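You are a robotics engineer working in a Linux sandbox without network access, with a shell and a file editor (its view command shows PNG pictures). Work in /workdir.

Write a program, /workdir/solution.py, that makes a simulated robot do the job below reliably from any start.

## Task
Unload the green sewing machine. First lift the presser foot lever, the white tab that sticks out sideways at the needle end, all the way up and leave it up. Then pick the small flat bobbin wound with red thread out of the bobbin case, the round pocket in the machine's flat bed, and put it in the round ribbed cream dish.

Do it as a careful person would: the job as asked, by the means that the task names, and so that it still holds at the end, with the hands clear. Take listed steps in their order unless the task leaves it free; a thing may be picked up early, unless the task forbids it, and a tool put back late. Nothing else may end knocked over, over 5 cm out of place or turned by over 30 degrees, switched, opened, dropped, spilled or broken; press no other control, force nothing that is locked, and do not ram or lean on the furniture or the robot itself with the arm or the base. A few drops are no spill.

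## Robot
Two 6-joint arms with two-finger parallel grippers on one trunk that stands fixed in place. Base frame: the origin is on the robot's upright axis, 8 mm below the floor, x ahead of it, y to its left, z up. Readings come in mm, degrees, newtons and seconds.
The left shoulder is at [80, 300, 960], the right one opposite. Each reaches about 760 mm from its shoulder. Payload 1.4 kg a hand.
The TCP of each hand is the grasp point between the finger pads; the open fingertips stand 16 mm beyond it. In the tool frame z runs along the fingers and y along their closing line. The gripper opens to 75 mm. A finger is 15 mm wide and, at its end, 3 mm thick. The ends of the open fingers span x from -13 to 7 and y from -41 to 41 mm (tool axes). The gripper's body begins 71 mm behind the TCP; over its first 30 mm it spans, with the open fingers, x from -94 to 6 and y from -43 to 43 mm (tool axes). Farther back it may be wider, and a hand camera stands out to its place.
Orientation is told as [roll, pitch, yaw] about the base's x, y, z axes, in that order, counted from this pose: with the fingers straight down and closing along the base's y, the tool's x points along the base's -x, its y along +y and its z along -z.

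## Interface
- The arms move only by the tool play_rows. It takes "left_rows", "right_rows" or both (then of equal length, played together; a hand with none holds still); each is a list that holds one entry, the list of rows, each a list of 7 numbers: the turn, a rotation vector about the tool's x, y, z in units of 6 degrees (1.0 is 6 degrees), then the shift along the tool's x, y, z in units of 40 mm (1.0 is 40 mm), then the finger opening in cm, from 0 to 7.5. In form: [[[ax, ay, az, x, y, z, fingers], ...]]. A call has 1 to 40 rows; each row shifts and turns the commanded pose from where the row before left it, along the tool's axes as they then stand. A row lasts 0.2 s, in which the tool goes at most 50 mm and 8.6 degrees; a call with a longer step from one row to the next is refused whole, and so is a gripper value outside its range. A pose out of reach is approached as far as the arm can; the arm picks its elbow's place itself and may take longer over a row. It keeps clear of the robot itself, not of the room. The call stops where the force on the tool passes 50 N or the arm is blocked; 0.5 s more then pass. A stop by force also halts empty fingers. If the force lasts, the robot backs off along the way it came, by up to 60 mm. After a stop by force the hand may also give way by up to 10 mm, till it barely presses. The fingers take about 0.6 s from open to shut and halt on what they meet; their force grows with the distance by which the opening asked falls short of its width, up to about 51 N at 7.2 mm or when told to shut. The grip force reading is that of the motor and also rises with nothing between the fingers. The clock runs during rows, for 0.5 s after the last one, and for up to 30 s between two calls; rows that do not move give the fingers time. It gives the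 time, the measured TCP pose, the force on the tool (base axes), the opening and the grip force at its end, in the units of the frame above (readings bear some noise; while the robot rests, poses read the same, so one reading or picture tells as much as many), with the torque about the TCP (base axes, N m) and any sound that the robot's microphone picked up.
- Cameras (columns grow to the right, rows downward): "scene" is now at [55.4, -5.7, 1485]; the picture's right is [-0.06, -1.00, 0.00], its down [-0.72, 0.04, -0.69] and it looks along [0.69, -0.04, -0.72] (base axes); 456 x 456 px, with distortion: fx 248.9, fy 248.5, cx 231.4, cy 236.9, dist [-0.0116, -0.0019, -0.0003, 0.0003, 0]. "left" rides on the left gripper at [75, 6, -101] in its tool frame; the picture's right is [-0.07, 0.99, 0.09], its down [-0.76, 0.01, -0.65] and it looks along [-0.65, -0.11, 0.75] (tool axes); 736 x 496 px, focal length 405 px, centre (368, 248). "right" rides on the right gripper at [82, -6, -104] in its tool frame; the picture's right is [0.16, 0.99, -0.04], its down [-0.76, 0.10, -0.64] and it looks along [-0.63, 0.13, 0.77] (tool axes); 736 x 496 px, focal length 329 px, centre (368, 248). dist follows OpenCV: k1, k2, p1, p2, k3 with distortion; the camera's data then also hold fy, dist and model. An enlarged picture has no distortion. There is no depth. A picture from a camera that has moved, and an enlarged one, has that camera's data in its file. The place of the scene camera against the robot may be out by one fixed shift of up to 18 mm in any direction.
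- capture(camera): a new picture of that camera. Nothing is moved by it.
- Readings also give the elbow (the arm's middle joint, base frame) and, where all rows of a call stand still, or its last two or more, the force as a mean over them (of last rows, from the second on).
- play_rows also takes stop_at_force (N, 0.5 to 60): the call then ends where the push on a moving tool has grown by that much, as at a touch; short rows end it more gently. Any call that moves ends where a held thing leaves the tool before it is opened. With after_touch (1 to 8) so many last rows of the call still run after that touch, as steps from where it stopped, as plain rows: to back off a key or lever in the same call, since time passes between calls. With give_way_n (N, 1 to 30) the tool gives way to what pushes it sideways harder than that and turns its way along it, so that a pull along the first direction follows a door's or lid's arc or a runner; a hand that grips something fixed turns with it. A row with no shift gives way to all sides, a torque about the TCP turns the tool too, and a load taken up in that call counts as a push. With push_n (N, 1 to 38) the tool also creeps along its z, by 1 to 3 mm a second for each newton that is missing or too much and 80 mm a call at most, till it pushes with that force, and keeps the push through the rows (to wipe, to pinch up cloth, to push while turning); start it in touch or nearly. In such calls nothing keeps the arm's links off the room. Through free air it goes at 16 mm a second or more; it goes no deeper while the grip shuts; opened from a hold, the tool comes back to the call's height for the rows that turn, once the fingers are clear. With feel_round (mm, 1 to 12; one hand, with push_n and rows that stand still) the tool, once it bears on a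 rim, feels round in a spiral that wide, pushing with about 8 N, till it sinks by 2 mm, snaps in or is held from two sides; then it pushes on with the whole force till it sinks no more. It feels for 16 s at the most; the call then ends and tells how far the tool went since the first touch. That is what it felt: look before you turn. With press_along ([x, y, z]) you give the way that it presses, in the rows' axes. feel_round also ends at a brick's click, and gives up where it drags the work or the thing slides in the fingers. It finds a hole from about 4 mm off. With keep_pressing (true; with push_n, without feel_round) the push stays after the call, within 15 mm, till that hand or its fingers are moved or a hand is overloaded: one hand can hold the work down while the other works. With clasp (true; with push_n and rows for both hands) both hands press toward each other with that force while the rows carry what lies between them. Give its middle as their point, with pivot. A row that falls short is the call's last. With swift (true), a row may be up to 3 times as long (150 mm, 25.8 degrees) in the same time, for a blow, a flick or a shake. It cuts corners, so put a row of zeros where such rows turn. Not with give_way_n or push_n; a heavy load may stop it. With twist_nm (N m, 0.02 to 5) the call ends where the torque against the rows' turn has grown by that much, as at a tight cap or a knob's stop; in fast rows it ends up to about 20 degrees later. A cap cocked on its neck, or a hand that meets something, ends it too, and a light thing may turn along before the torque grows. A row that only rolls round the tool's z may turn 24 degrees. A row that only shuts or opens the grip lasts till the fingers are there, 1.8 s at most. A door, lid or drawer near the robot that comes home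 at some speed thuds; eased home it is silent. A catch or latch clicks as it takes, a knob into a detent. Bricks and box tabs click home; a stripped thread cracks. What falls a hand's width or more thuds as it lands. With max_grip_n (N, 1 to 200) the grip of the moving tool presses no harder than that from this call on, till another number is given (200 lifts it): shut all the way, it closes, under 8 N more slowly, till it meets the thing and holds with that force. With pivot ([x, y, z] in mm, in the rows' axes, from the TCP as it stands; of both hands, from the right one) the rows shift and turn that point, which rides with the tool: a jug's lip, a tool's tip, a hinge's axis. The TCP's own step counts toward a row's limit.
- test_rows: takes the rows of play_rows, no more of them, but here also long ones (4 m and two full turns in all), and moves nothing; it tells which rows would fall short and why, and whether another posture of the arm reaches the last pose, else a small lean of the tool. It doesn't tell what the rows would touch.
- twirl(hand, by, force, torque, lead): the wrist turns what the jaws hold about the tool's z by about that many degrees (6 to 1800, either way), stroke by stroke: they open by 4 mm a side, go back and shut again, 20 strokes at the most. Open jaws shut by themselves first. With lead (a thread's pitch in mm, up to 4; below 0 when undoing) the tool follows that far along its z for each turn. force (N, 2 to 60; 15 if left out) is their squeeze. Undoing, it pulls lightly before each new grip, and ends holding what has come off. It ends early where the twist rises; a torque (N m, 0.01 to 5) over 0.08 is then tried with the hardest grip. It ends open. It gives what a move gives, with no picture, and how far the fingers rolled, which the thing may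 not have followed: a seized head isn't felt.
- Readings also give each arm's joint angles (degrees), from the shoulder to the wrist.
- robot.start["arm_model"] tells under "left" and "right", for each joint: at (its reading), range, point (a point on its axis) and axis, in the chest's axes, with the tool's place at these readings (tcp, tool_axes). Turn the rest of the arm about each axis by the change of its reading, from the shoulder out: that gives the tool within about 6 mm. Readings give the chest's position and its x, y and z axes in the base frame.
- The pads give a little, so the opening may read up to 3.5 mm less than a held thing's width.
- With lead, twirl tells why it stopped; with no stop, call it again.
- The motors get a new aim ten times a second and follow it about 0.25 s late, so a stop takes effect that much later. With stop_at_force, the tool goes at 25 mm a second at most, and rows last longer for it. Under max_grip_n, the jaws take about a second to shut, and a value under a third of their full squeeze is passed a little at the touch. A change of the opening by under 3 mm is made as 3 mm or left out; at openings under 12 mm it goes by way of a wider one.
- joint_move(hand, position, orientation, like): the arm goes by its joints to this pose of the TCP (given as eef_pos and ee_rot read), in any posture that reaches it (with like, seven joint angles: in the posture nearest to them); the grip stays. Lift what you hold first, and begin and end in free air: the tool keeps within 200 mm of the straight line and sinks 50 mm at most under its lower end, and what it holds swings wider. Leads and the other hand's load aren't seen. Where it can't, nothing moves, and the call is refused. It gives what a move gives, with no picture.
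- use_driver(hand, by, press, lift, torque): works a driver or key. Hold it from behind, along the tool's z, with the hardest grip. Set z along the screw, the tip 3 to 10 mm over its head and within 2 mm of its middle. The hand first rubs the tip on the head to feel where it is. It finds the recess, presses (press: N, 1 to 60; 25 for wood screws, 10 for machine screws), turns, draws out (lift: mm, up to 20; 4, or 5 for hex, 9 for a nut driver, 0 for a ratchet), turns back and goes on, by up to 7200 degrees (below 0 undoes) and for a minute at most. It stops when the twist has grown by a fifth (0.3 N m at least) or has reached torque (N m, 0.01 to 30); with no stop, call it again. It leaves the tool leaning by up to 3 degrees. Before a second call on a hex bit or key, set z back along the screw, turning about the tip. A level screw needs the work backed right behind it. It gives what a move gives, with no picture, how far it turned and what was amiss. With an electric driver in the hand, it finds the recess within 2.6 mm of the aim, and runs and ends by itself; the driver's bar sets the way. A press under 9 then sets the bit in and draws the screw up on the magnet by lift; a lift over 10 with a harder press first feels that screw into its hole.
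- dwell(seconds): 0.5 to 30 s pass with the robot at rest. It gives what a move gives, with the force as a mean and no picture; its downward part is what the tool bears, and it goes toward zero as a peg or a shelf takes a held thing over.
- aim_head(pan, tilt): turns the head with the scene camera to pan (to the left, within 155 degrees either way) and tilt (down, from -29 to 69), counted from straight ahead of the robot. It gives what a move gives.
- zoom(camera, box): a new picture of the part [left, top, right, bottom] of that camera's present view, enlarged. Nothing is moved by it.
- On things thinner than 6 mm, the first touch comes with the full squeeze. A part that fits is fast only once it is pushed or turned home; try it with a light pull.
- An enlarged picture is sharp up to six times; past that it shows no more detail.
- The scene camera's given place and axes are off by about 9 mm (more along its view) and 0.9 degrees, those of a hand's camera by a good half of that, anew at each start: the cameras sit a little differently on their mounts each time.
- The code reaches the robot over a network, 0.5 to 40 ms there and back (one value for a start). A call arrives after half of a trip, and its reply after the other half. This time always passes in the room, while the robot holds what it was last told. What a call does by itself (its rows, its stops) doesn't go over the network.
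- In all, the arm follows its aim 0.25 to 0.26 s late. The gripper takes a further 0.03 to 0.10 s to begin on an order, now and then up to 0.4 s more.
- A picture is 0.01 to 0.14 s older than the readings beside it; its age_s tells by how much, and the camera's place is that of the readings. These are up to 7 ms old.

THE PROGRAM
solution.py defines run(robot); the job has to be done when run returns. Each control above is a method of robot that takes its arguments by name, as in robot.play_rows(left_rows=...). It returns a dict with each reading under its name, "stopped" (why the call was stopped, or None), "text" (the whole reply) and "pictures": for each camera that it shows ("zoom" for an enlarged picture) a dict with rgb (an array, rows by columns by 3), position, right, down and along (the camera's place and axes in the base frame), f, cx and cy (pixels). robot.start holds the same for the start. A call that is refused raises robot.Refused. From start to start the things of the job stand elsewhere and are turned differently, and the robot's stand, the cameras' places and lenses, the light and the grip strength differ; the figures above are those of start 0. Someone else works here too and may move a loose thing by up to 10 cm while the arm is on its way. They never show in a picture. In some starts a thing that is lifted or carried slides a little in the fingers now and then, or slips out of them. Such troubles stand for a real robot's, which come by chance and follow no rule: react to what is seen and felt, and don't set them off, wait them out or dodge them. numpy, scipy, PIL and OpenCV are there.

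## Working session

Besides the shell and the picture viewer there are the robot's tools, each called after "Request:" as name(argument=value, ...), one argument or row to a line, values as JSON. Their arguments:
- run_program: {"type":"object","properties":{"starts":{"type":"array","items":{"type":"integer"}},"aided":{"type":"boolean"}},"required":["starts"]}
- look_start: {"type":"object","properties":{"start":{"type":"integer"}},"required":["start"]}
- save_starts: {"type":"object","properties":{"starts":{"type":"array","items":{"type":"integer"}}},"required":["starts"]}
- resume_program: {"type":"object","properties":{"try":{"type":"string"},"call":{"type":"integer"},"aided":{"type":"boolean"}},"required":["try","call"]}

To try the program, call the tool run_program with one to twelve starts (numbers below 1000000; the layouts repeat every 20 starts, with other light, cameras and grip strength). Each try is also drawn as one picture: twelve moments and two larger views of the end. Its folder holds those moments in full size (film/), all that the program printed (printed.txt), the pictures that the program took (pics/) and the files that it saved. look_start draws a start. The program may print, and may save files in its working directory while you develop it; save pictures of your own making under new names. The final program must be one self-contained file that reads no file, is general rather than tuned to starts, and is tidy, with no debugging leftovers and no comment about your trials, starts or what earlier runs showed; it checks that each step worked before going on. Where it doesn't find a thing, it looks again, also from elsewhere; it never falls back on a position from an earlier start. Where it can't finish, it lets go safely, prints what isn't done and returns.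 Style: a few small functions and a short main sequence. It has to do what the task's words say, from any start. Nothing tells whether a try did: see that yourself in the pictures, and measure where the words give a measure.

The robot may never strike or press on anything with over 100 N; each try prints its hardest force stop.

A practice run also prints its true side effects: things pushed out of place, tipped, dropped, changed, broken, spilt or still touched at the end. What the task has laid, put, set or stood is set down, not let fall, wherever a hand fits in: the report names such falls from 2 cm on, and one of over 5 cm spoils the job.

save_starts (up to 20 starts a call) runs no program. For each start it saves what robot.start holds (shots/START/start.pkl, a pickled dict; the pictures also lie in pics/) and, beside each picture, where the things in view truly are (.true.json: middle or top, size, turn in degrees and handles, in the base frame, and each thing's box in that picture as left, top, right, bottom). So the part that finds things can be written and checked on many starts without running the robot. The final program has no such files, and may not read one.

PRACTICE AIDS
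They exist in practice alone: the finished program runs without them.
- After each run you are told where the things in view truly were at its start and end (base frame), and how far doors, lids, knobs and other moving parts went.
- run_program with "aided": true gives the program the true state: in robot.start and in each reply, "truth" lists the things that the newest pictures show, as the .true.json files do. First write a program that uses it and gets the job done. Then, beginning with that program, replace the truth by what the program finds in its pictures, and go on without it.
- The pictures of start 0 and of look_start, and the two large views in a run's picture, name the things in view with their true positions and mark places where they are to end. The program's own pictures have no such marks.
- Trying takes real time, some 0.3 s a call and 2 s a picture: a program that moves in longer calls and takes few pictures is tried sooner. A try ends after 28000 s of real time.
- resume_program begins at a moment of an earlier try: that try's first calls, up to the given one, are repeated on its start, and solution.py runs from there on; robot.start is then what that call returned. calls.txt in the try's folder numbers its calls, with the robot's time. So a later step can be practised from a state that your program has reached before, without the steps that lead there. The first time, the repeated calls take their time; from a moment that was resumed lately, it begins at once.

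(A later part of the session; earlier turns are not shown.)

```bash
cd /workdir && ls && sed -n 1,470p main.py
```

```text
__pycache__
aided.py
aided2.py
arm.py
base.py
dbg.py
dev.py
dims.py
drop.py
ed.py
exp.py
exp_jack.py
head.py
kin.py
lg.sh
main.py
main_v1.py
main_v2.py
main_v3.py
main_v4.py
main_v5.py
mont.py
pics
plan.py
runs
s2.sh
see.py
sh.py
shots
showlog.py
sm.sh
solution.py
start0
sysid.py
t1.py
t10.py
t11.py
t12.py
t13.py
t14.py
t15.py
t16.py
t17.py
t18.py
t19.py
t2.py
t20.py
t21.py
t22.py
t23.py
t24.py
t25.py
t26.py
t27.py
t28.py
t3.py
t30.py
t31.py
t32.py
t33.py
t34.py
t35.py
t35b.py
t36.py
t37.py
t38.py
t39.py
t4.py
t5.py
t6.py
t7.py
t8.py
t9.py
tplan.py
tr.py
v
"""Unload the sewing machine: raise the presser foot lever, then move the bobbin to the dish.

Things are found by fitting their outlines to colour edges. The arms are soft and their readings
are off, so each approach is measured anew by the hand's camera, against the fingertips.
Lengths are in mm, angles in degrees. The machine's own frame has its origin on the table under
the middle of the bed, x toward its back, y toward the needle end and z up.
"""
import functools
import itertools
from collections import namedtuple

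import cv2
import numpy as np
from scipy.spatial.transform import Rotation

UP = np.array([0.0, 0.0, 1.0])

# The robot. Shapes of the hand are in tool axes; balls are (x, y, z, radius).
ARM_BASE = {"left": np.array([60.0, 300.0, 960.0]), "right": np.array([60.0, -300.0, 960.0])}
SHOULDER_OUT, UPPER_ARM, FOREARM, WRIST_LINK, ELBOW_KINK = 20.0, 264.0, 252.3, 73.9, 13.76
JOINT_LOW, JOINT_HIGH = np.array([-120, -35, 24, -83, -80, -113]), np.array([120, 115, 170, 83, 80, 113])
FINGERS_DOWN = np.diag([-1.0, 1.0, -1.0])
WRIST, CAMERA = np.array([-43.9, 0.0, -166.4]), np.array([84.0, 0.0, -106.0])
DRAWN_BACK = {"left": np.array([20.0, -13, 134, 50, 0, 0]), "right": np.array([-20.0, -13, 134, 50, 0, 0])}
FINGER_EDGE = np.array([(-17, 0, 1), (-4, 0, 16), (6.2, 0, 16), (6.8, 2.7, 16), (5.8, 7.6, -8)])
FINGER_HULL = np.array([*itertools.product((-5, 8), (-1, 4), [17]), *itertools.product((-70, 10), (-1, 28), [-72])])
PALM_HULL = np.array([*itertools.product((-94, 10), (-50, 50), (-101, -64))])
FINGER_BALLS = np.array([(0, 21, 9, 5), (0, 22, -14, 7), (-4, 23, -40, 11), (-42, 23, -40, 8),
                         (-4, 36, -76, 10), (-84, 36, -76, 10)])
HAND_BALLS = np.array([*FINGER_BALLS, *FINGER_BALLS * [1, -1, 1, 1],
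                       (*CAMERA, 20), (35, 0, -110, 10), (-44, 0, -115, 36), (-44, 0, -166, 40)])

# The machine in its own frame. Boxes are (low corner, high corner, rounding).
BODY = [((-135, -190, 0), (-50, 190, 60), 1), ((-65, -190, 0), (135, 190, 60), 6),
        ((-30, -190, 185), (70, 140, 255), 14), ((-35, -190, 55), (75, -90, 200), 14),
        ((-25, 75, 135), (65, 140, 200), 10)]
NEEDLE_ZONE = ((-25, 75, 60), (65, 140, 135), 0)
BED_HALF, BED_TOP = np.array([135, 190]), 60
BED_INLAYS = [((-50, 75), (40, 135)), ((-113, -3), (-87, 23))]
TAB, TAB_TRAVEL = np.array([17.0, 165.0, 110.0]), 13
LEVER = [((-10, -12, -5), (10, 12, 5), 3), ((-3, -45, -3), (3, -10, 3), 2.5)]
POCKET, RED_SWITCH = np.array([-100.0, 10.0, 60.0]), np.array([-141.0, -145.0, 18.0])
TABLE_HEIGHT = 780

# The bobbin and the dish; the dish's (radius, height) are scaled to what is seen.
THREAD_RADIUS, FLANGE_RADIUS, THREAD_HALF = 9.55, 10.35, 5
DISH_FOOT, DISH_RIM, DISH_MOUTH, SET_DOWN_HEIGHT = (41, 1), (45, 45), (41.5, 45), 18

# Weights of log red, green and blue under which a thing stands out from what is around it.
GREEN, RED, CREAM = np.array([(-8, 8, 0), (2, -3, 1), (-5, 2, 5)], np.float32)

# A way to hold the hand: the tool's point that is aimed, its roll, its possible and best lean, and axes to shun.
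Grip = namedtuple("Grip", "point roll leans best_lean shunned", defaults=[()])
WEDGE = Grip(np.array([-2.0, 0.0, 10.0]), -90, range(66, 80, 2), 72)
PINCH = Grip(np.array([2.0, 0.0, 13.0]), 0, range(10, 68, 2), 20)
PEEK = Grip(np.array([5.0, 0.0, 110.0]), 80, range(0, 68, 4), -40)


class Trouble(Exception):
    """A step did not work."""


# ---------------------------------------------------------------- geometry

def unit(vectors):
    return vectors / np.linalg.norm(vectors, axis=-1, keepdims=True)


def turn(vector):
    return Rotation.from_rotvec(vector, degrees=True).as_matrix()


def turn_of(matrix):
    return Rotation.from_matrix(matrix).as_rotvec(degrees=True)


def bearing(vector):
    return np.degrees(np.arctan2(vector[1], vector[0]))


def attitude(yaw, lean, roll=0):
    """Tool axes with the fingers leaning from straight down toward the bearing yaw."""
    return turn(yaw * UP) @ turn([0, -lean, 0]) @ FINGERS_DOWN @ turn(roll * UP)


def grid(reaches, steps):
    return np.array([*itertools.product(*(np.arange(-r, r + 0.1, s) for r, s in zip(reaches, steps)))])


class Pose:
    def __init__(self, place, axes):
        self.place, self.axes = np.array(place, float), axes

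    def at(self, points):
        return np.asarray(points) @ self.axes.T + self.place

    def own(self, points):
        return (points - self.place) @ np.linalg.inv(self.axes).T

    def moved(self, shift):
        return Pose(self.place + shift, self.axes)

    def backed(self, back, up):
        return self.moved(up * UP - back * self.axes[:, 2])


def chain(side, joints):
    """Shoulder, elbow, knuckle and wrist of an arm, and its tool's axes."""
    swing = turn(joints[0] * UP)
    slopes = np.radians([90, joints[1], joints[1:3].sum() - ELBOW_KINK, joints[1:4].sum()])
    links = np.c_[np.sin(slopes), np.zeros(4), np.cos(slopes)] * np.c_[[SHOULDER_OUT, UPPER_ARM, FOREARM, WRIST_LINK]]
    hand = Rotation.from_euler("YXZ", [joints[1:4].sum(), -joints[4], joints[5]], degrees=True)
    return ARM_BASE[side] + np.cumsum(links @ swing.T, axis=0), swing @ hand.as_matrix()


def tool_pose(side, joints):
    points, axes = chain(side, joints)
    return Pose(points[-1] - axes @ WRIST, axes)


def joints_for(side, tool):
    wrist = tool.at(WRIST) - ARM_BASE[side]
    swing = turn(bearing(wrist) * UP)
    slope, aside, roll = Rotation.from_matrix(swing.T @ tool.axes).as_euler("YXZ", degrees=True)
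    out, _, high = wrist @ swing - turn([0, slope, 0])[:, 2] * WRIST_LINK - [SHOULDER_OUT, 0, 0]
    bend = np.arccos(np.clip((out**2 + high**2 - UPPER_ARM**2 - FOREARM**2) / (2 * UPPER_ARM * FOREARM), -1, 1))
    bend = max(bend, np.radians(JOINT_LOW[2] - ELBOW_KINK))
    shoulder = np.degrees(np.arctan2(out, high) - np.angle(UPPER_ARM + FOREARM * np.exp(1j * bend)))
    elbow = np.degrees(bend) + ELBOW_KINK
    return np.array([bearing(wrist), shoulder, elbow, slope % 360 - shoulder - elbow, -aside, roll])


# ---------------------------------------------------------------- outlines
# An outline is a function of the eye's place in the thing's frame. It gives very short strokes
# (pairs of points) that run clockwise round the thing as the eye sees it.

def strokes(corners, spacing=np.inf, least=1):
    found = []
    for start, end in itertools.pairwise(np.array(corners, float)):
        count = int(np.linalg.norm(end - start) / spacing) + least
        points = start + (end - start) * np.c_[np.arange(count) + 0.5] / count
        found.append(np.stack([points, points + unit(end - start) / 100], axis=1))
    return np.concatenate(found)


@functools.cache
def box_edges(low, high, rounding):
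    """Strokes both ways along each edge of a box, and the sides of the box that meet there."""
    edges, sides = [], []
    for start, end in itertools.permutations(grid((1, 1, 1), (2, 2, 2)), 2):
        if (start != end).sum() == 1:
            edges.append(strokes([np.where(signs > 0, high, low) - signs * rounding for signs in (start, end)], 1.5))
            sides += [start + end] * len(edges[-1])
    return np.concatenate(edges), np.array(sides)


def box_outline(eye, box):
    edges, sides = box_edges(*box)
    outward = unit(np.cross(edges[:, 1] - edges[:, 0], edges[:, 0] - eye))
    return (edges + box[2] * outward[:, None])[(outward * sides >= 0).all(axis=1)]


def first_hit(eye, points):
    """The share of the way to each point at which the line of sight meets the machine."""
    hits = []
    for low, high, rounding in BODY:
        faces = np.array([low, high]) + np.c_[[1, -1]] * (0.43 * rounding + 0.3)
        shares = (faces[:, None] - eye) / (points - eye)
        enter, leave = shares.min(axis=0).max(axis=1), shares.max(axis=0).min(axis=1)
        hits.append(np.where((enter < leave) & (leave > 0), enter, np.inf))
    return np.min(hits, axis=0)


def machine_outline(eye):
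    def in_sight(parts, share):
        shape = np.concatenate(parts)
        cells = np.round(unit(shape[:, 0] - eye) * 100) @ [1, 1e3, 1e6]
        shape = shape[np.unique(cells, return_index=True)[1]]
        return shape[first_hit(eye, shape[:, 0]) >= share]

    inlays = [strokes(np.c_[[a, c, c, a, a], [b, b, d, d, b], [BED_TOP] * 5], 1) for (a, b), (c, d) in BED_INLAYS]
    return np.concatenate([in_sight([box_outline(eye, box) for box in BODY], np.inf), in_sight(inlays, 1)])


def lever_outline(eye):
    return np.concatenate([box_outline(eye, box) for box in LEVER])


def half_ring(eye, radius, height, near=True):
    angles = np.linspace(0, 2 * np.pi, 72, endpoint=False)[:, None] + [0, 1e-3]
    ring = np.stack([radius * np.cos(angles), radius * np.sin(angles), np.full_like(angles, height)], axis=-1)
    return ring[(ring[:, 0, :2] @ eye[:2] > radius**2) == near]


def flanks(eye, foot, top):
    """The two straight sides of a cone, given (radius, height) at its foot and top."""
    ends = np.array([(top[0], 0, top[1]), (foot[0], 0, foot[1])])
    aside = np.degrees(np.arccos(min(1, top[0] / np.hypot(*eye[:2]))))
    return [strokes(ends[::sign] @ turn((bearing(eye) + sign * aside) * UP).T, least=16) for sign in (-1, 1)]


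def thread_outline(eye, sunk):
    """The red band of the bobbin; of one sunk in the pocket, its upper half."""
    ends = [half_ring(eye, FLANGE_RADIUS if sign * eye[2] > THREAD_HALF else THREAD_RADIUS, sign * THREAD_HALF)[:, ::sign]
            for sign in ((1,) if sunk else (1, -1))]
    return np.concatenate(ends + flanks(eye, (THREAD_RADIUS, -1 if sunk else -4), (THREAD_RADIUS, 3)))


def flange_outline(eye):
    return np.concatenate([half_ring(eye, FLANGE_RADIUS, 0, near) for near in (True, False)])


def dish_outline(eye):
    """The dish against the table; from close by, also the inner edge of its near rim."""
    arcs = [half_ring(eye, *DISH_RIM, near=False)[:, ::-1], half_ring(eye, *DISH_FOOT)[:, ::-1]]
    if np.linalg.norm(eye) < 400:
        arcs.append(half_ring(eye, *DISH_MOUTH))
    return np.concatenate(arcs + flanks(eye, DISH_FOOT, DISH_RIM))


# ---------------------------------------------------------------- seeing

class View:
    """A picture, as logarithms of its colours, with its camera."""

    def __init__(self, picture, camera_error=0):
        self.eye = np.array(picture["position"]) + camera_error
        self.axes = np.array([picture[name] for name in ("right", "down", "along")])
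        self.f, self.centre = picture["f"], np.array([picture["cx"], picture["cy"]]) - 0.5
        self.size = np.array(picture["rgb"].shape[1::-1])
        self.colours = np.log(cv2.GaussianBlur(picture["rgb"].astype(np.float32), (0, 0), 0.8) + 10)

    def pixel(self, points):
        seen = (points - self.eye) @ self.axes.T
        return seen[..., :2] / np.maximum(seen[..., 2:], 1) * self.f + self.centre

    def box(self, point, radius):
        """The part of the picture that holds a ball."""
        share = np.clip(2 * radius * self.f / ((point - self.eye) @ self.axes[2]) / self.size[1], 1 / 6, 1)
        corner = np.clip(self.pixel(point) - share * self.size / 2, 0, (1 - share) * self.size)
        return np.r_[corner, corner + share * self.size].astype(int).tolist()

    def blank(self, points):
        cv2.fillConvexPoly(self.colours, cv2.convexHull(self.pixel(points).astype(np.int32)), (np.nan,) * 3)

    def edge(self, shape):
        """Pixels and outward normals of strokes."""
        ends = self.pixel(shape)
        return ends[..., 0, :], unit(ends[..., 1, :] - ends[..., 0, :])[..., ::-1] * [1, -1]

    def contrast(self, pixels, normals, tint):
        """How much more of the tint there is inside than outside; without one, any change of colour."""
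        inside, outside = (cv2.remap(self.colours, (pixels + sign * normals).astype(np.float32), None,
                                     cv2.INTER_LINEAR, borderValue=(np.nan,) * 3) for sign in (-1, 1))
        return 3 * np.linalg.norm(inside - outside, axis=-1) if tint is None else (inside - outside) @ tint


def best(found):
    return max(found, key=lambda scored: scored[0])


def leading(found, count):
    return [pose for _, pose in sorted(found, key=lambda scored: -scored[0])[:count]]


def search(view, outline, tint, guess, shifts, span):
    """Score and pose of the shift that gives an outline most contrast, taken span pixels to each side."""
    shape = guess.at(outline(guess.own(view.eye)))
    shape = shape[(np.abs(view.pixel(shape[:, 0]) / view.size - 0.5) < 0.8).all(axis=1)]
    if len(shape) < 20:
        return 0, guess
    pixels, normals = view.edge(shape[::len(shape) // 150 + 1] + shifts[:, None, None])
    scores = np.nansum(np.tanh(view.contrast(pixels, normals * span, tint)), axis=1) / pixels.shape[1]
    return scores.max(), guess.moved(shifts[scores.argmax()])


def nearest_edges(view, shape, tint, span):
    """For each stroke the strongest edge within span pixels: its pixel, normal and weight (NaN out of sight)."""
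    pixels, normals = view.edge(shape)
    steps = np.linspace(-span, span, 2 * int(2 * span) + 1)
    found = view.contrast(pixels[:, None] + normals[:, None] * steps[:, None], 1.5 * normals[:, None], tint)
    hidden = np.isnan(found[:, len(steps) // 2])
    found = np.nan_to_num(found).clip(0) * (1 - (steps / span) ** 4 / 2)
    weights = np.where(hidden, np.nan, np.tanh(1.5 * found.max(axis=1)) ** 2)
    return pixels + normals * steps[found.argmax(axis=1), None], normals, weights


def fit(view, outline, tint, guess, spans, shift=30, tilt=0, spin=0, stretch=0):
    """Pull an outline onto the edges near it; gives the share of it that lies on one, and the pose.

    The last four tell how far the guess may be off (mm, degrees, percent of width and height).
    """
    def posed(change):
        return Pose(guess.place + change[:3], turn(change[3:6]) @ guess.axes * (1 + change[[6, 6, 7]] / 100))

    def misses(change):
        return ((view.pixel(posed(change).at(shape[:, 0])) - edges) * normals).sum(axis=1) / span * 4

    prior = 1 / (np.r_[np.broadcast_to(shift, 3), tilt, tilt, spin, stretch, stretch] + 1e-3) ** 2
    change = np.zeros(8)
    for span in spans:
        shape = outline(posed(change).own(view.eye))
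        if len(shape) < 20:
            return 0, guess
        edges, normals, weights = nearest_edges(view, posed(change).at(shape), tint, span)
        for _ in range(4):
            miss = misses(change)
            slopes = np.array([misses(change + step) - miss for step in np.eye(8) / 100]) * 100
            trusted = slopes * np.nan_to_num(weights) / (1 + miss**2) ** 2 / 10
            change = change - np.linalg.solve(trusted @ slopes.T + np.diag(prior), trusted @ miss + prior * change)
    on_edge = (np.abs(misses(change)) < 2) & (weights > 0.15)
    return on_edge.sum() / max(np.isfinite(weights).sum(), 40), posed(change)


def find_machine(view):
    """The machine anywhere on the table."""
    starts = [search(view, machine_outline, GREEN, Pose([x, y, TABLE_HEIGHT], turn(yaw * UP)),
                     grid((120, 120, 0), (20, 20, 1)), view.f / 60)
              for x in (550, 810) for y in (-390, -130, 130, 390) for yaw in range(-110, 111, 10)]
    return best(fit(view, machine_outline, GREEN, start, (8, 5, 3, 3), spin=10) for start in leading(starts, 4))


def find_machine_near(view, guess, spot):
    """The machine from close by, where the guess may be shifted and tipped about one of its spots."""
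    def outline(eye):
        return machine_outline(eye + spot) - spot

    starts = [search(view, outline, GREEN, Pose(guess.at(spot), turn(tip) @ guess.axes),
                     grid((40, 40, 40), (8, 8, 8)), view.f / 30)[1]
              for tip in np.vstack([np.zeros(3), grid((3, 3, 3), (6, 6, 6))])]
    score, pose = best(fit(view, outline, GREEN, start, (24, 16, 12, 8, 5, 3), tilt=6, spin=6) for start in starts)
    return score, Pose(pose.at(-spot), pose.axes)


def find_fingers(view, tool, width):
    edge = FINGER_EDGE + [0, width / 2, 0]
    shape = np.concatenate([strokes(edge, least=15), strokes(edge[::-1] * [1, -1, 1], least=15)])
    _, start = search(view, lambda eye: shape, None, tool, grid((14, 14, 24), (1, 1, 4)) @ view.axes, view.f / 200)
    return fit(view, lambda eye: shape, None, start, view.f / np.array([120, 140, 200, 280, 350]), 10, 0.3, 0.3)


def lever_rise(view, machine):
    """How far the lever stands above its lowest place."""
    shifts = (grid((0, 2, 10), (1, 1, 0.5)) + TAB_TRAVEL / 2 * UP) @ machine.axes.T
    _, lever = search(view, lever_outline, None, Pose(machine.at(TAB), machine.axes), shifts, 1.5)
    return machine.own(lever.place)[2] - TAB[2]


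def find_bobbin(view, machine, spot):
    """The bobbin near a spot: seated in the pocket, lying flat, or standing on its rim."""
    def attempt(axes, sunk, tilt):
        outline = functools.partial(thread_outline, sunk=sunk)
        shifts = grid((10, 10, 16), (1, 1, 8)) @ [*view.axes[:2], unit(place - view.eye)]
        _, start = search(view, outline, RED, Pose(place, axes), shifts, view.f / 150)
        return fit(view, outline, RED, start, view.f / np.array([90, 120, 140, 200, 280, 350]), 30, tilt, tilt)

    place = red_near(view, machine.at(spot))
    found = attempt(machine.axes, np.linalg.norm(spot - POCKET) < 22, 1)
    if found[0] > 0.7:
        return found
    return best([found] + [attempt(machine.axes @ turn(yaw * UP) @ turn([tip, 0, 0]), False, 20)
                           for tip in (25, 90) for yaw in range(0, 360, 30)])


def find_dish(view, guess, reaches, sizes=(1,), **slack):
    """The dish within about reaches (along its x, y, z) of a guess."""
    pixels_per_mm = view.f / np.linalg.norm(guess.place - view.eye)
    shifts = grid((22.5, 22.5, reaches[2]), (5, 5, 12)) @ guess.axes.T
    starts = [search(view, dish_outline, CREAM, Pose(guess.at(tile), guess.axes * size), shifts, 3 * pixels_per_mm + 1)
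              for tile in grid((*reaches[:2], 0), (50, 50, 1)) for size in sizes]
    spans = np.maximum(2, pixels_per_mm * np.array([7, 5, 3.5, 2.5, 2]))
    return best(fit(view, dish_outline, CREAM, start, spans, **slack) for start in leading(starts, 12))


def find_dish_near(view, guess, reach):
    """The dish from close by: where it was thought to be, or within about reach of that."""
    return best([fit(view, dish_outline, None, guess, (8, 6, 5), tilt=3, stretch=1),
                 find_dish(view, guess, (reach, reach, 48), tilt=3, stretch=1)])


def red_patches(view):
    """For each red patch its line of sight, as long as the focal length, and its width in pixels."""
    redness = view.colours @ RED
    redness -= np.nanpercentile(redness, 80)
    _, labels, boxes, centres = cv2.connectedComponentsWithStats(np.uint8(redness > 0.5))
    return [(np.r_[centres[label] - view.centre, view.f] @ view.axes, boxes[label, 2:4].max())
            for label in np.unique(labels[redness > 0.72])]


def reds_at_height(view, frame, height):
    """Red things as small as the bobbin, taken to lie at a height in some frame; gives their places in it."""
    eye, spots = frame.own(view.eye), []
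    for ray, width in red_patches(view):
        ray = frame.own(view.eye + ray) - eye
        mm_per_pixel = (height - eye[2]) / ray[2]
        if 6 < width * mm_per_pixel < 32:
            spots.append(eye + ray * mm_per_pixel)
    return spots


def red_in_dish(view, dish):
    return any(np.hypot(*spot[:2]) < DISH_MOUTH[0] for spot in reds_at_height(view, dish, DISH_MOUTH[1]))


def flange_in_dish(view, dish):
    """Whether the bobbin's round top shows in the dish, whose rim may hide the thread."""
    _, start = search(view, flange_outline, None, Pose(dish.at(20 * UP), np.eye(3)), grid((18, 18, 0), (1, 1, 1)), 1.5)
    return fit(view, flange_outline, None, start, (3, 2), shift=3)[0] > 0.65


def resting(spot):
    """Where the bobbin would lie on the bed or the table under a spot."""
    return np.r_[spot[:2], THREAD_HALF + BED_TOP * (np.abs(spot[:2]) < BED_HALF).all()]


def red_spots(view, machine):
    """Where small red things lie on the bed or the table, in the machine's frame."""
    spots = [spot for level in (BED_TOP, 0) for spot in reds_at_height(view, machine, level + THREAD_HALF)]
    return [spot for spot in spots if np.allclose(spot, resting(spot)) and np.linalg.norm(spot - RED_SWITCH) > 35
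            and first_hit(machine.own(view.eye), spot[None])[0] > 1]


def red_near(view, point):
    """The place nearest to a point that lies in line with a small red thing."""
    scaled = [(ray, width, ray @ (point - view.eye) / (ray @ ray)) for ray, width in red_patches(view)]
    places = [view.eye + ray * scale for ray, width, scale in scaled if 8 < width * scale < 32]
    return min((place for place in places if np.linalg.norm(place - point) < 50),
               key=lambda place: np.linalg.norm(place - point), default=point)


# ---------------------------------------------------------------- planning

def dish_gaps(points, dish):
    beside = np.linalg.norm((points - dish.place)[:, :2], axis=1) - DISH_RIM[0] * dish.axes[0, 0]
    return np.hypot(beside, (points[:, 2] - DISH_RIM[1] * dish.axes[2, 2]).clip(0))


def gaps(side, joints, machine, dish=None, floor=0):
    """Room between parts of the arm and a floor, whatever stands behind the tab, the machine and the dish."""
    (_, elbow, knuckle, wrist), axes = chain(side, joints)
    motor = wrist - 60 * (axes @ turn(-joints[5] * UP))[:, 0]
    points = machine.own(np.vstack([wrist + (HAND_BALLS[:, :3] - WRIST) @ axes.T, motor, knuckle, (knuckle + elbow) / 2]))
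    found = [points[:, 2] - floor, 50 - points[:, 0], *([dish_gaps(points, dish)] if dish else [])]
    for low, high, _ in [*BODY, NEEDLE_ZONE]:
        outside = np.maximum(low - points, points - high)
        found.append(np.linalg.norm(outside.clip(0), axis=1) + outside.max(axis=1).clip(max=0))
    return np.min(found, axis=0) - np.r_[HAND_BALLS[:, 3], 36, 45, 50]


def strain(side, tool):
    """How near a pose brings the joints to their ends, or past them."""
    joints = joints_for(side, tool)
    tight = np.exp(-np.minimum(joints - JOINT_LOW, JOINT_HIGH - joints).clip(-30) / 6).sum()
    return 2 * tight + np.linalg.norm(tool_pose(side, joints.clip(JOINT_LOW, JOINT_HIGH)).place - tool.place)


def plan_grip(side, machine, spot, grip, dish=None):
    """Score and pose of the handiest way to bring the grip's point to a spot of the machine's frame."""
    def scored(swerve, lean):
        axes = machine.axes @ attitude(ahead + swerve, lean, grip.roll)
        tool = Pose(machine.at(spot) - axes @ grip.point, axes)
        close = np.exp(-gaps(side, joints_for(side, tool), machine, dish) / 9).sum()
        if dish:
            line_of_sight = machine.own(tool.at(np.linspace(grip.point, CAMERA, 20)))
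            close += np.exp(1 - dish_gaps(line_of_sight, dish).min() / 9)
        awkward = swerve**2 / 30 + ahead**2 / 10 + (lean - grip.best_lean) ** 2 / 3
        awkward += sum(600 * np.exp(-3 * np.square(axes - shunned).sum()) for shunned in grip.shunned)
        return -(200 * max(strain(side, tool), strain(side, tool.backed(40, 0))) + 700 * close + awkward), tool

    ahead = bearing(spot - machine.own(ARM_BASE[side]))
```

```bash
cd /workdir && sed -n 470,920p main.py
```

```text
    ahead = bearing(spot - machine.own(ARM_BASE[side]))
    return best(scored(swerve, lean) for swerve in range(-72, 73, 4) for lean in grip.leans)


def plan_route(side, machine, start, end):
    """Joint angles on a level way from start to end, raised or drawn forward as far as the machine requires."""
    def via(share, height, forward):
        place = np.r_[((1 - share) * ends[0] + share * ends[1])[:2], height]
        clear_of_trunk = np.hypot(*(place - ARM_BASE[side])[:2]) > 300
        axes = tool_pose(side, (1 - share) * start + share * end).axes
        return joints_for(side, Pose(place - forward * clear_of_trunk * machine.axes[:, 0], axes))

    def scored(up, forward):
        vias = [via(share, ends[:, 2].max() + up, forward).clip(JOINT_LOW, JOINT_HIGH) for share in (0, 0.5, 1)]
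        least = [np.min([gaps(side, joints, machine, floor=DISH_RIM[1]) for joints in np.linspace(*leg, 10)], axis=0)
                 for leg in itertools.pairwise([start, *vias, end])]
        return -(np.square((margins - least).clip(0)).sum() + 3 * (up + forward)), [*vias, end]

    margins = np.r_[np.where(HAND_BALLS[:, 2] > -50, 35, 60), 60, 60, 60]
    ends = np.array([tool_pose(side, joints).place for joints in (start, end)])
    return best(scored(up, forward) for up in (0, 30, 70, 130) for forward in (0, 30, 60, 100))[1]


# ---------------------------------------------------------------- the robot

def require(condition, complaint):
    if not condition:
        raise Trouble(complaint)


def otherwise(found, least, fallback):
    return found[1] if found[0] >= least else fallback


def trusted(found, least, name):
    require(found[0] >= least, f"the {name} was not found")
    return found[1]


class Arm:
    """One arm, led by its joint angles so that their friction can be made up for."""

    def __init__(self, robot, side):
        self.robot, self.side, self.reply = robot, side, robot.start
        self.home = self.command = self.goal = self.joints
        self.heading = np.zeros(6)
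        self.opening = 60
        self.camera_error, self.camera_score = np.zeros(3), 0

    @property
    def tool(self):
        turned = Rotation.from_euler("xyz", self.reply[f"{self.side}_ee_rot"], degrees=True)
        return Pose(self.reply[f"{self.side}_eef_pos"], turned.as_matrix() @ FINGERS_DOWN)

    @property
    def joints(self):
        return joints_for(self.side, self.tool)

    @property
    def width(self):
        return self.reply[f"{self.side}_gripper_width"]

    def lead(self):
        """How far the command has to lie ahead of the goal, for the way each joint last went."""
        load = np.linalg.norm((tool_pose(self.side, self.goal).place - ARM_BASE[self.side])[:2]) / 720
        return [0, -0.3 * load, 0.3, -0.2, 0, 0] + self.heading * [0.15, 0.15 + 0.7 * load, 0.35, 0.35, 0.25, 0.25]

    def send(self, commands, rest):
        """Play joint commands, then rest for some rows."""
        rows = []
        for joints in commands:
            start, self.command = tool_pose(self.side, self.command), joints.clip(JOINT_LOW, JOINT_HIGH)
            end = tool_pose(self.side, self.command)
            twist, shift = turn_of(start.axes.T @ end.axes), start.own(end.place)
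            count = int(max(np.linalg.norm(shift) / 45, np.linalg.norm(twist) / 8)) + 1
            rows += [[*twist / count / 6, *shift @ turn(twist * done / count) / count / 40] for done in range(count)]
        rows = [[*map(float, row), self.opening / 10] for row in rows + [[0] * 6] * rest]
        for first in range(0, len(rows), 40):
            self.reply = self.robot.play_rows(**{f"{self.side}_rows": [rows[first:first + 40]]})
            if self.reply["stopped"] or "out of reach" in self.reply["text"]:
                self.command = self.goal = self.joints
                raise Trouble(self.reply["stopped"] or "a pose was out of reach")

    def follow(self, goals, rest=2):
        commands = []
        for goal in np.clip(goals, JOINT_LOW, JOINT_HIGH):
            count = int(np.linalg.norm((goal - self.goal) / [4, 4, 6.5, 8, 8, 10])) + 1
            for joints in np.linspace(self.goal, goal, count + 1)[1:]:
                self.heading, self.goal = np.clip(self.heading + 10 * (joints - self.goal), -1, 1), joints
                commands.append(joints + self.lead())
        self.send(commands, rest)

    def travel(self, machine, tool):
        self.follow(plan_route(self.side, machine, self.goal, joints_for(self.side, tool).clip(JOINT_LOW, JOINT_HIGH)))
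        require(np.linalg.norm(self.tool.place - tool.place) < 50, "the hand did not get where it was sent")

    def line(self, tool, step=10):
        start = tool_pose(self.side, self.goal)
        twist, shift = turn_of(start.axes.T @ tool.axes), tool.place - start.place
        count = int(max(np.linalg.norm(shift) / step, np.linalg.norm(twist) / 6)) + 1
        self.follow([joints_for(self.side, Pose(start.place + shift * share, start.axes @ turn(twist * share)))
                     for share in np.linspace(0, 1, count + 1)[1:]])

    def reach(self, tool):
        """Go straight to a pose in free air and take out the error that is left."""
        self.line(tool)
        for _ in range(3):
            if np.linalg.norm((self.tool.place - tool_pose(self.side, self.goal).place) * [1, 1, 0.6]) < 1.5:
                break
            error, lead = self.goal - self.joints, self.lead()
            self.heading = np.clip(self.heading + 5 * error, -1, 1)
            self.send([self.command + 0.8 * error + self.lead() - lead], rest=1)

    def rise(self, height):
        self.line(tool_pose(self.side, self.goal).backed(0, height))

    def fingers(self, opening):
        self.opening = opening
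        self.send([], rest=2)

    def holds_bobbin(self):
        return self.opening == 0 and 7 < self.width < 26

    def look(self, point=None, radius=None, with_hand=False):
        """A picture from the hand, enlarged round a point if one is given; the hand itself is blanked out."""
        error = self.tool.axes @ self.camera_error
        view = View(self.robot.capture(camera=self.side)["pictures"][self.side], error)
        if point is not None:
            view = View(self.robot.zoom(camera=self.side, box=view.box(point, radius))["pictures"]["zoom"], error)
        if not with_hand:
            finger = FINGER_HULL + [0, self.width / 2, 0]
            for hull in (finger, finger * [1, -1, 1], PALM_HULL):
                view.blank(self.tool.at(hull))
        return view

    def calibrate(self):
        """Measure where the camera truly sits by the open fingers in its picture."""
        if self.camera_score < 0.9:
            score, seen = find_fingers(self.look(self.tool.place, 40, with_hand=True), self.tool, self.width)
            if score > max(self.camera_score, 0.55):
                self.camera_error, self.camera_score = self.camera_error - self.tool.own(seen.place), score
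        require(self.camera_score > 0, "the fingertips were not found")


class Room:
    """The arms and what is known: the machine in the base frame, all else in the machine's frame."""

    def __init__(self, robot):
        self.robot = robot
        self.arms = [Arm(robot, side) for side in ARM_BASE]
        self.camera_error = np.zeros(3)
        self.machine = self.dish = self.other_reds = None
        self.bobbin = self.taken_from = POCKET
        self.failed_grips = []

    def zoom(self, box):
        return View(self.robot.zoom(camera="scene", box=box)["pictures"]["zoom"], self.camera_error)

    def overview(self):
        return self.zoom([0, 0, *self.robot.start["pictures"]["scene"]["rgb"].shape[1::-1]])

    def calibrate(self, machine, spot):
        """Bring the head camera most of the way into line with a hand's close look at a spot of the machine."""
        shift = 0.75 * (machine.at(spot) - self.machine.at(spot))
        self.machine, self.camera_error = self.machine.moved(shift), self.camera_error + shift

    def dish_by(self, machine):
        return Pose(machine.at(self.dish.place), machine.axes @ self.dish.axes)

    def carrier(self):
        return next((arm for arm in self.arms if arm.holds_bobbin()), None)

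    def handiest_arm(self, spot, grip):
        """The arm that suits a grip best, and its pose for it; the other one goes home."""
        _, tool, arm = best((*plan_grip(arm.side, self.machine, spot, grip, self.dish), arm) for arm in self.arms)
        self.send_home(but=arm)
        return arm, tool

    def send_home(self, but=None):
        for arm in self.arms:
            if arm is not but and not np.allclose(arm.goal, arm.home, atol=0.1):
                arm.follow(plan_route(arm.side, self.machine, arm.goal, arm.home) if self.machine else [arm.home])

    def clear_view(self, machine):
        """Give an arm that hides the machine a home farther back, if there is room; tells whether one moved."""
        eye = machine.own(np.array(self.robot.start["pictures"]["scene"]["position"]))
        for arm in self.arms:
            back = DRAWN_BACK[arm.side]
            hides = np.isfinite(first_hit(eye, machine.own(arm.tool.at(HAND_BALLS[:, :3])))).any()
            gap = min(gaps(arm.side, joints, machine)[-3:].min() for joints in np.linspace(arm.home, back, 10))
            if hides and gap > 15 and arm.home is not back:
                arm.follow([np.r_[arm.home[0], back[1:]], back])
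                arm.home = back
                return True
        return False


# ---------------------------------------------------------------- looking round

def look_for_machine(room):
    overview = room.overview()
    rough = find_machine(overview)[1]
    view = room.zoom(overview.box(rough.at(110 * UP), 290))
    return fit(view, machine_outline, GREEN, rough, (10, 6, 4, 3), tilt=1, spin=5)


def locate_dish(room):
    """Note the dish's place if the head camera sees it on the table in front of the machine."""
    machine, overview = room.machine, room.overview()
    dish = Pose(machine.at([-250, 100, 0]), machine.axes)
    for radius, reaches in ((420, (150, 500, 0)), (90, (25, 25, 0))):
        view, guess = room.zoom(overview.box(dish.place, radius)), Pose(dish.place, machine.axes)
        view.blank(machine.at(grid((*BED_HALF, 0), (*2 * BED_HALF, 1)) + BED_TOP * UP))
        score, dish = find_dish(view, guess, reaches, sizes=(0.95, 1.05), shift=(30, 30, 1), stretch=7)
    if score > 0.6:
        room.dish = Pose(machine.own(dish.place), machine.axes.T @ dish.axes)


def survey(room):
    """Find the machine and the dish with the head camera, turning the head if they do not show."""
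    room.send_home()
    pan, tilt = room.robot.start["head pan, tilt"]
    for next_pan in (30, -30, 0):
        score, machine = look_for_machine(room)
        if score > 0.3 and room.clear_view(machine):
            score, machine = look_for_machine(room)
        if score > 0.45:
            room.machine = Pose(machine.place, turn(bearing(machine.axes[:, 0]) * UP))
            locate_dish(room)
            if room.dish:
                return
        room.robot.aim_head(pan=pan + next_pan, tilt=tilt)
    raise Trouble(f"the {'dish' if room.machine else 'sewing machine'} was not found")


def head_look(room, spot):
    """A picture of a spot from the head, with the poses of the machine and the dish in it."""
    return room.zoom(room.overview().box(room.machine.at(spot), 280)), room.machine, room.dish_by(room.machine)


def hand_look(room, spot):
    """A picture of a spot from a hand above it, with the poses of the machine and the dish (or None) in it."""
    arm, tool = room.handiest_arm(spot, PEEK)
    arm.opening = 60
    arm.travel(room.machine, tool.backed(40, 0))
    view = arm.look()
    machine = otherwise(find_machine_near(view, room.machine, spot), 0.6, room.machine)
    return view, machine, otherwise(find_dish_near(view, room.dish_by(machine), 50), 0.52, None)


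def seek_bobbin(room):
    """Where to reach for the bobbin, sought from one viewpoint after another; None if it is in the dish.

    As long as it is untouched it lies in the pocket, and all other red things are noted, to be left alone.
    If it shows nowhere, the place left to be looked at is the one that the dish hides.
    """
    places = [room.bobbin, resting(room.dish.place), POCKET]
    if room.other_reds is None:
        spots = [spot for place in places[1:] for spot in red_spots(*head_look(room, place)[:2])]
        room.other_reds = [spot for spot in spots if np.linalg.norm(spot - POCKET) > 130]
        return POCKET
    for look, place in itertools.product((head_look, hand_look), places):
        view, machine, dish = look(room, place)
        if dish and red_in_dish(view, dish):
            return None
        spots = [spot for spot in red_spots(view, machine) if np.linalg.norm(spot - place) < 250
                 and all(np.linalg.norm(spot - other) > 50 for other in room.other_reds)]
        if spots:
            return min(spots, key=lambda spot: np.linalg.norm(spot - room.bobbin))
    behind_dish = unit((room.dish.place - room.machine.own(np.zeros(3))) * [1, 1, 0])
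    return resting(room.dish.place + 60 * behind_dish)


# ---------------------------------------------------------------- the job

def spread_under_tab(arm):
    """Open the fingers little by little, one on the bed and one under the tab; tells whether the lever clicked."""
    clicked = False
    for opening in range(22, 60, 4):
        arm.fingers(opening)
        clicked = clicked or "click" in str(arm.reply.get("heard"))
        if opening - arm.width > (1.5 if clicked else 7):
            break
    return clicked


def lift_lever(room):
    under_tab = TAB - 27 * UP
    arm, wedge = room.handiest_arm(under_tab, WEDGE)
    arm.opening = 46
    arm.travel(room.machine, wedge.backed(85, 22))
    arm.calibrate()
    machine = trusted(find_machine_near(arm.look(), room.machine, TAB), 0.55, "needle end")
    room.calibrate(machine, TAB)
    wedge = plan_grip(arm.side, machine, under_tab, WEDGE, room.dish)[1]
    try:
        arm.opening = 0
        arm.reach(wedge.backed(40, 0))
        before = machine.at(TAB)
        machine = trusted(find_machine_near(arm.look(), machine, TAB), 0.55, "needle end")
        require(np.linalg.norm(machine.at(TAB) - before) < 15, "two looks at the lever disagree")
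        wedge = wedge.moved(machine.at(TAB) - before)
        arm.reach(wedge)
        clicked = spread_under_tab(arm)
    finally:
        arm.fingers(14)
        arm.line(wedge.backed(70, 5))
    view = arm.look()
    rise = lever_rise(view, trusted(find_machine_near(view, machine, TAB), 0.55, "needle end"))
    require(rise > (2 if clicked else TAB_TRAVEL - 2.5), "the lever is not all the way up")


def look_for_bobbin(arm, machine, place):
    return find_bobbin(arm.look(place, 35), machine, machine.own(place))


def hover_over_bobbin(arm, machine, pinch):
    """Correct the pose for the pinch from just above it, until two looks agree."""
    height = max(22, 35 + pinch.at(PINCH.point)[2] - pinch.at(CAMERA)[2])
    for gain in (1, 0.8, 0.7, 0.5):
        arm.reach(pinch.backed(0, height))
        score, bobbin = look_for_bobbin(arm, machine, pinch.at(PINCH.point))
        miss = (bobbin.place - pinch.at(PINCH.point)) * (score > 0.5)
        pinch = pinch.moved(gain * miss)
        if np.linalg.norm(miss) < 4:
            break
    return pinch


def straddle_bobbin(arm, machine, pinch):
    """Set the open fingertips down beside the bobbin, and again if the camera shows them amiss."""
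    for _ in range(3):
        arm.reach(pinch.backed(0, 12))
        arm.line(pinch, step=4)
        score, bobbin = look_for_bobbin(arm, machine, pinch.at(PINCH.point))
        miss = bobbin.place - arm.tool.at(PINCH.point)
        miss[2] = min(0, miss[2] + THREAD_HALF)
        if score < 0.65 or np.linalg.norm(miss * [1, 1, 2.5]) < 6:
            break
        pinch = pinch.moved(0.8 * miss)


def pick_bobbin(room, spot):
    """Find the bobbin near a spot, pinch it and lift it; gives the arm that holds it."""
    grip = PINCH._replace(shunned=tuple(room.failed_grips))
    arm, pinch = room.handiest_arm(spot, grip)
    room.failed_grips.append(pinch.axes)
    arm.opening = 40
    arm.travel(room.machine, pinch.backed(35, 45).moved(-20 * room.machine.axes[:, 0]))
    arm.calibrate()
    view = arm.look()
    machine = otherwise(find_machine_near(view, room.machine, spot), 0.6, room.machine)
    room.calibrate(machine, spot)
    found = look_for_bobbin(arm, machine, red_near(view, machine.at(spot)))
    if found[0] < 0.4:
        arm.reach(plan_grip(arm.side, machine, spot, grip, room.dish)[1].backed(0, 75))
        found = look_for_bobbin(arm, machine, machine.at(spot))
    room.bobbin = room.taken_from = machine.own(trusted(found, 0.4, "bobbin").place)
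    pinch = plan_grip(arm.side, machine, room.bobbin, grip, room.dish)[1]
    try:
        straddle_bobbin(arm, machine, hover_over_bobbin(arm, machine, pinch))
        arm.fingers(0)
    finally:
        arm.rise(35)
    require(arm.holds_bobbin(), "the bobbin is not in the fingers")
    room.failed_grips.clear()
    return arm


def carry_to_dish(room, arm):
    """Bring the bobbin over the dish, following it if it is moved; gives the dish and the pose to let go in."""
    dish = room.dish_by(room.machine)
    for look in range(4):
        release = plan_grip(arm.side, room.machine, room.machine.own(dish.place) + SET_DOWN_HEIGHT * UP, PINCH)[1]
        if look == 0:
            arm.travel(room.machine, release.backed(60, 45))
        else:
            arm.reach(release.backed(25, 38))
        require(arm.holds_bobbin(), "the bobbin is not in the fingers")
        before, dish = dish, trusted(find_dish_near(arm.look(), dish, 125), 0.5, "dish")
        if look > 0 and np.linalg.norm(dish.place - before.place) < 12:
            return dish, release.moved(dish.place - before.place)
    raise Trouble("the looks at the dish disagree")


def set_down(arm, release):
    try:
        arm.line(release.backed(0, 55))
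        arm.reach(release.backed(0, 15))
        arm.line(release, step=5)
        arm.fingers(30)
    finally:
        arm.rise(70)


def move_bobbin(room):
    arm = room.carrier()
    if not arm:
        spot = seek_bobbin(room)
        if spot is None:
            return
        arm = pick_bobbin(room, spot)
    try:
        dish, release = carry_to_dish(room, arm)
        set_down(arm, release)
    finally:
        room.bobbin = resting(room.machine.own(arm.tool.place))
    arm.travel(room.machine, plan_grip(arm.side, room.machine, room.machine.own(dish.place) + 10 * UP, PEEK)[1])
    view = arm.look()
    dish = trusted(find_dish_near(view, dish, 25), 0.5, "dish")
    require(red_in_dish(view, dish) or flange_in_dish(view, dish), "the bobbin is not seen in the dish")


def persist(room, step, tries):
    """Try a step until it works, each time after a new look round; tells whether it did."""
    for _ in range(tries):
        try:
            survey(room)
            step(room)
            return True
        except (Trouble, room.robot.Refused) as trouble:
            print("Trouble:", trouble)
    return False


def withdraw(room):
    """Put the bobbin back where it was taken if it is still held, and take the hands away."""
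    try:
        arm = room.carrier()
        if arm:
            release = plan_grip(arm.side, room.machine, room.taken_from + 8 * UP, PINCH, room.dish)[1]
            arm.travel(room.machine, release.backed(0, 60))
            set_down(arm, release)
        room.send_home()
    except (Trouble, room.robot.Refused) as trouble:
        print("The hands are not clear:", trouble)


def run(robot):
    room = Room(robot)
    if not persist(room, lift_lever, 4):
        print("Not done: the lever is not up, and the bobbin is still in the machine.")
    elif not persist(room, move_bobbin, 8):
        print("Not done: the lever is up, but the bobbin is not in the dish.")
    withdraw(room)
```

```bash
cd /workdir && cat dbg.py; echo -------; cat drop.py; echo ------; cat ed.py; echo -----; cat s2.sh; echo ----; cat lg.sh; echo ---; cat sh.py; ls runs | tail -20
```

```text
# ======== development wrapper
import pickle as _pk
_LOG=[];_TR={}
def _r(x,n=1): return np.round(np.asarray(x,float),n).tolist()
def _p(*a): print(*[str(x).replace(', ',',') for x in a])
class _Proxy:
    def __init__(s,r): s._r=r;s.start=r.start;s.Refused=r.Refused;s.n=0;s._note(r.start)
    def _note(s,r):
        for x in r.get('truth') or []: _TR[x['name']]=x
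    def __getattr__(s,name):
        def f(**k):
            r=getattr(s._r,name)(**k);s.n+=1;s._note(r)
            if name=='play_rows':
                sd='left' if 'left_rows' in k else 'right'
                import sys
                fr=sys._getframe(1);A=fr.f_locals.get('self');names=[]
                while fr and len(names)<5: names.append(fr.f_code.co_name);fr=fr.f_back
                names=[n for n in names if n not in('send','follow')]
                _p(f'  #{s.n}',r['time_s'],sd[0],'/'.join(names[:2]),r[sd+'_eef_pos'],'e',_r(r[sd+'_eef_pos']-tool_pose(sd,A.goal).place),'w',r[sd+'_gripper_width'],r['stopped'] or '',*[k+':'+str(v) for k,v in r.items() if not k.startswith(('left_','right_','chest','head','time','text','truth','pictures','stopped','hardest','stops so')) and 'joints allow' not in k])
            return r
        return f
_vi=View.__init__
def _init(s,picture,camera_error=0):
    _vi(s,picture,camera_error);s.rec=dict(pic=picture,err=camera_error,blank=[])
View.__init__=_init
_vb=View.blank
def _blank(s,p): _vb(s,p);s.rec['blank'].append(p)
View.blank=_blank
def _pl(x):
    if isinstance(x,Pose): return ('Pose',x.place,x.axes)
    if isinstance(x,View): return ('View',x.rec)
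    if isinstance(x,(tuple,list)): return [_pl(y) for y in x]
    return x
def _wrap(name):
    f=globals()[name]
    def g(*a,**k):
        o=f(*a,**k);_LOG.append(dict(name=name,a=_pl(a),k=k,o=_pl(o),truth=dict(_TR)))
        if isinstance(o,tuple):
            if name!='find_dish' or ('sizes' in k and a[2][0]<30): _p({'find_dish':'scene_dish','find_dish_near':'find_dish'}.get(name,name),_r(o[0],2),_r(o[1].at(a[2]) if name=='find_machine_near' else a[1].own(o[1].place) if name=='find_fingers' else o[1].place),'up',_r(unit(o[1].axes[:,2])[:2]*57),'yaw',_r(bearing(o[1].axes[:,0])),_r(np.linalg.norm(o[1].axes,axis=0)[1:]*[90,45]) if name=='find_dish' else '')
        else: _p(name,_r(o))
        return o
    globals()[name]=g
for _n in ('find_machine','find_machine_near','find_fingers','find_bobbin','find_dish_near','find_dish','lever_rise','red_spots','red_in_dish','flange_in_dish'):
    if _n in globals(): _wrap(_n)
_fit=fit
def fit(*a,**k):
    o=_fit(*a,**k)
    if k==dict(tilt=1,spin=5): _p('scene fit',_r(o[0],2),_r(o[1].place));_LOG.append(dict(name='find_machine_zoom',a=_pl(a[:1]),k=k,o=_pl(o)))
    return o
_run=run
def run(robot):
    try: _run(_Proxy(robot))
    finally:
        _pk.dump(_LOG,open('log2.pkl','wb'))
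    print('\n'*3000)
-------

_tv=Arm.travel;_done=[]
def _travel(s,machine,tool):
    import sys
    if sys._getframe(1).f_code.co_name=='carry_to_dish' and not _done:
        _done.append(1);f=(abs(tool.place[0])*7.31)%1*.75;_p('TESTDROP',_r(f,2))
        w=[s.goal]+plan_route(s.side,machine,s.goal,joints_for(s.side,tool).clip(JOINT_LOW,JOINT_HIGH))
        if f>.1: s.follow([w[1],w[1]+(w[2]-w[1])*(f-.1)],rest=0)
        s.opening=40;s.follow(w[1+(f>.1):3]);s.fingers(0);raise Trouble('test drop')
    return _tv(s,machine,tool)
Arm.travel=_travel
------
s=open('main.py').read()
def rep(a,b,n=1):
    global s
    assert s.count(a)==n,(s.count(a),a)
    s=s.replace(a,b)
def between(a,b,new):
    global s
    i=s.index(a);j=s.index(b,i) if b else len(s)
    s=s[:i]+new+s[j:]
def save():
    compile(s,'main.py','exec');open('main.py','w').write(s);open('solution.py','w').write(s+open('dbg.py').read())
-----
sh sm.sh "$@" | sed 's/red_in_dish/rid/g; s/Trouble: /T:/g; s/the bobbin/tb/g; s/  heard:/ /g; s/lever_rise/L/g' | cut -c1-${W:-700}
----
for r in "$@"; do echo "== $r"; grep -v '^$' $r/printed.txt | cut -c1-${W:-170}; done
---
exec(open('dev.py').read())
ims=[]
for n,L in logs2(*sys.argv[4:]):
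    for t in sys.argv[3].split(','):
        nm,_,k=t.partition(':');E=[e for e in L if e['name'].endswith(nm) and (nm!='dish' or e['o'][0]>.45 or 'tilt' in e['k'])]
        if k: E=E[int(k):][:1]
        ims+=[show(e,n) for e in E]
mont(ims,int(sys.argv[1]),int(sys.argv[2]),'v/a.png')
019_start132
019_start136
019_start137
019_start138
020_start140
020_start141
020_start142
020_start143
020_start146
020_start148
020_start153
020_start154
020_start155
020_start159
022_start112
022_start142
022_start160
022_start167
022_start173
022_start178
```

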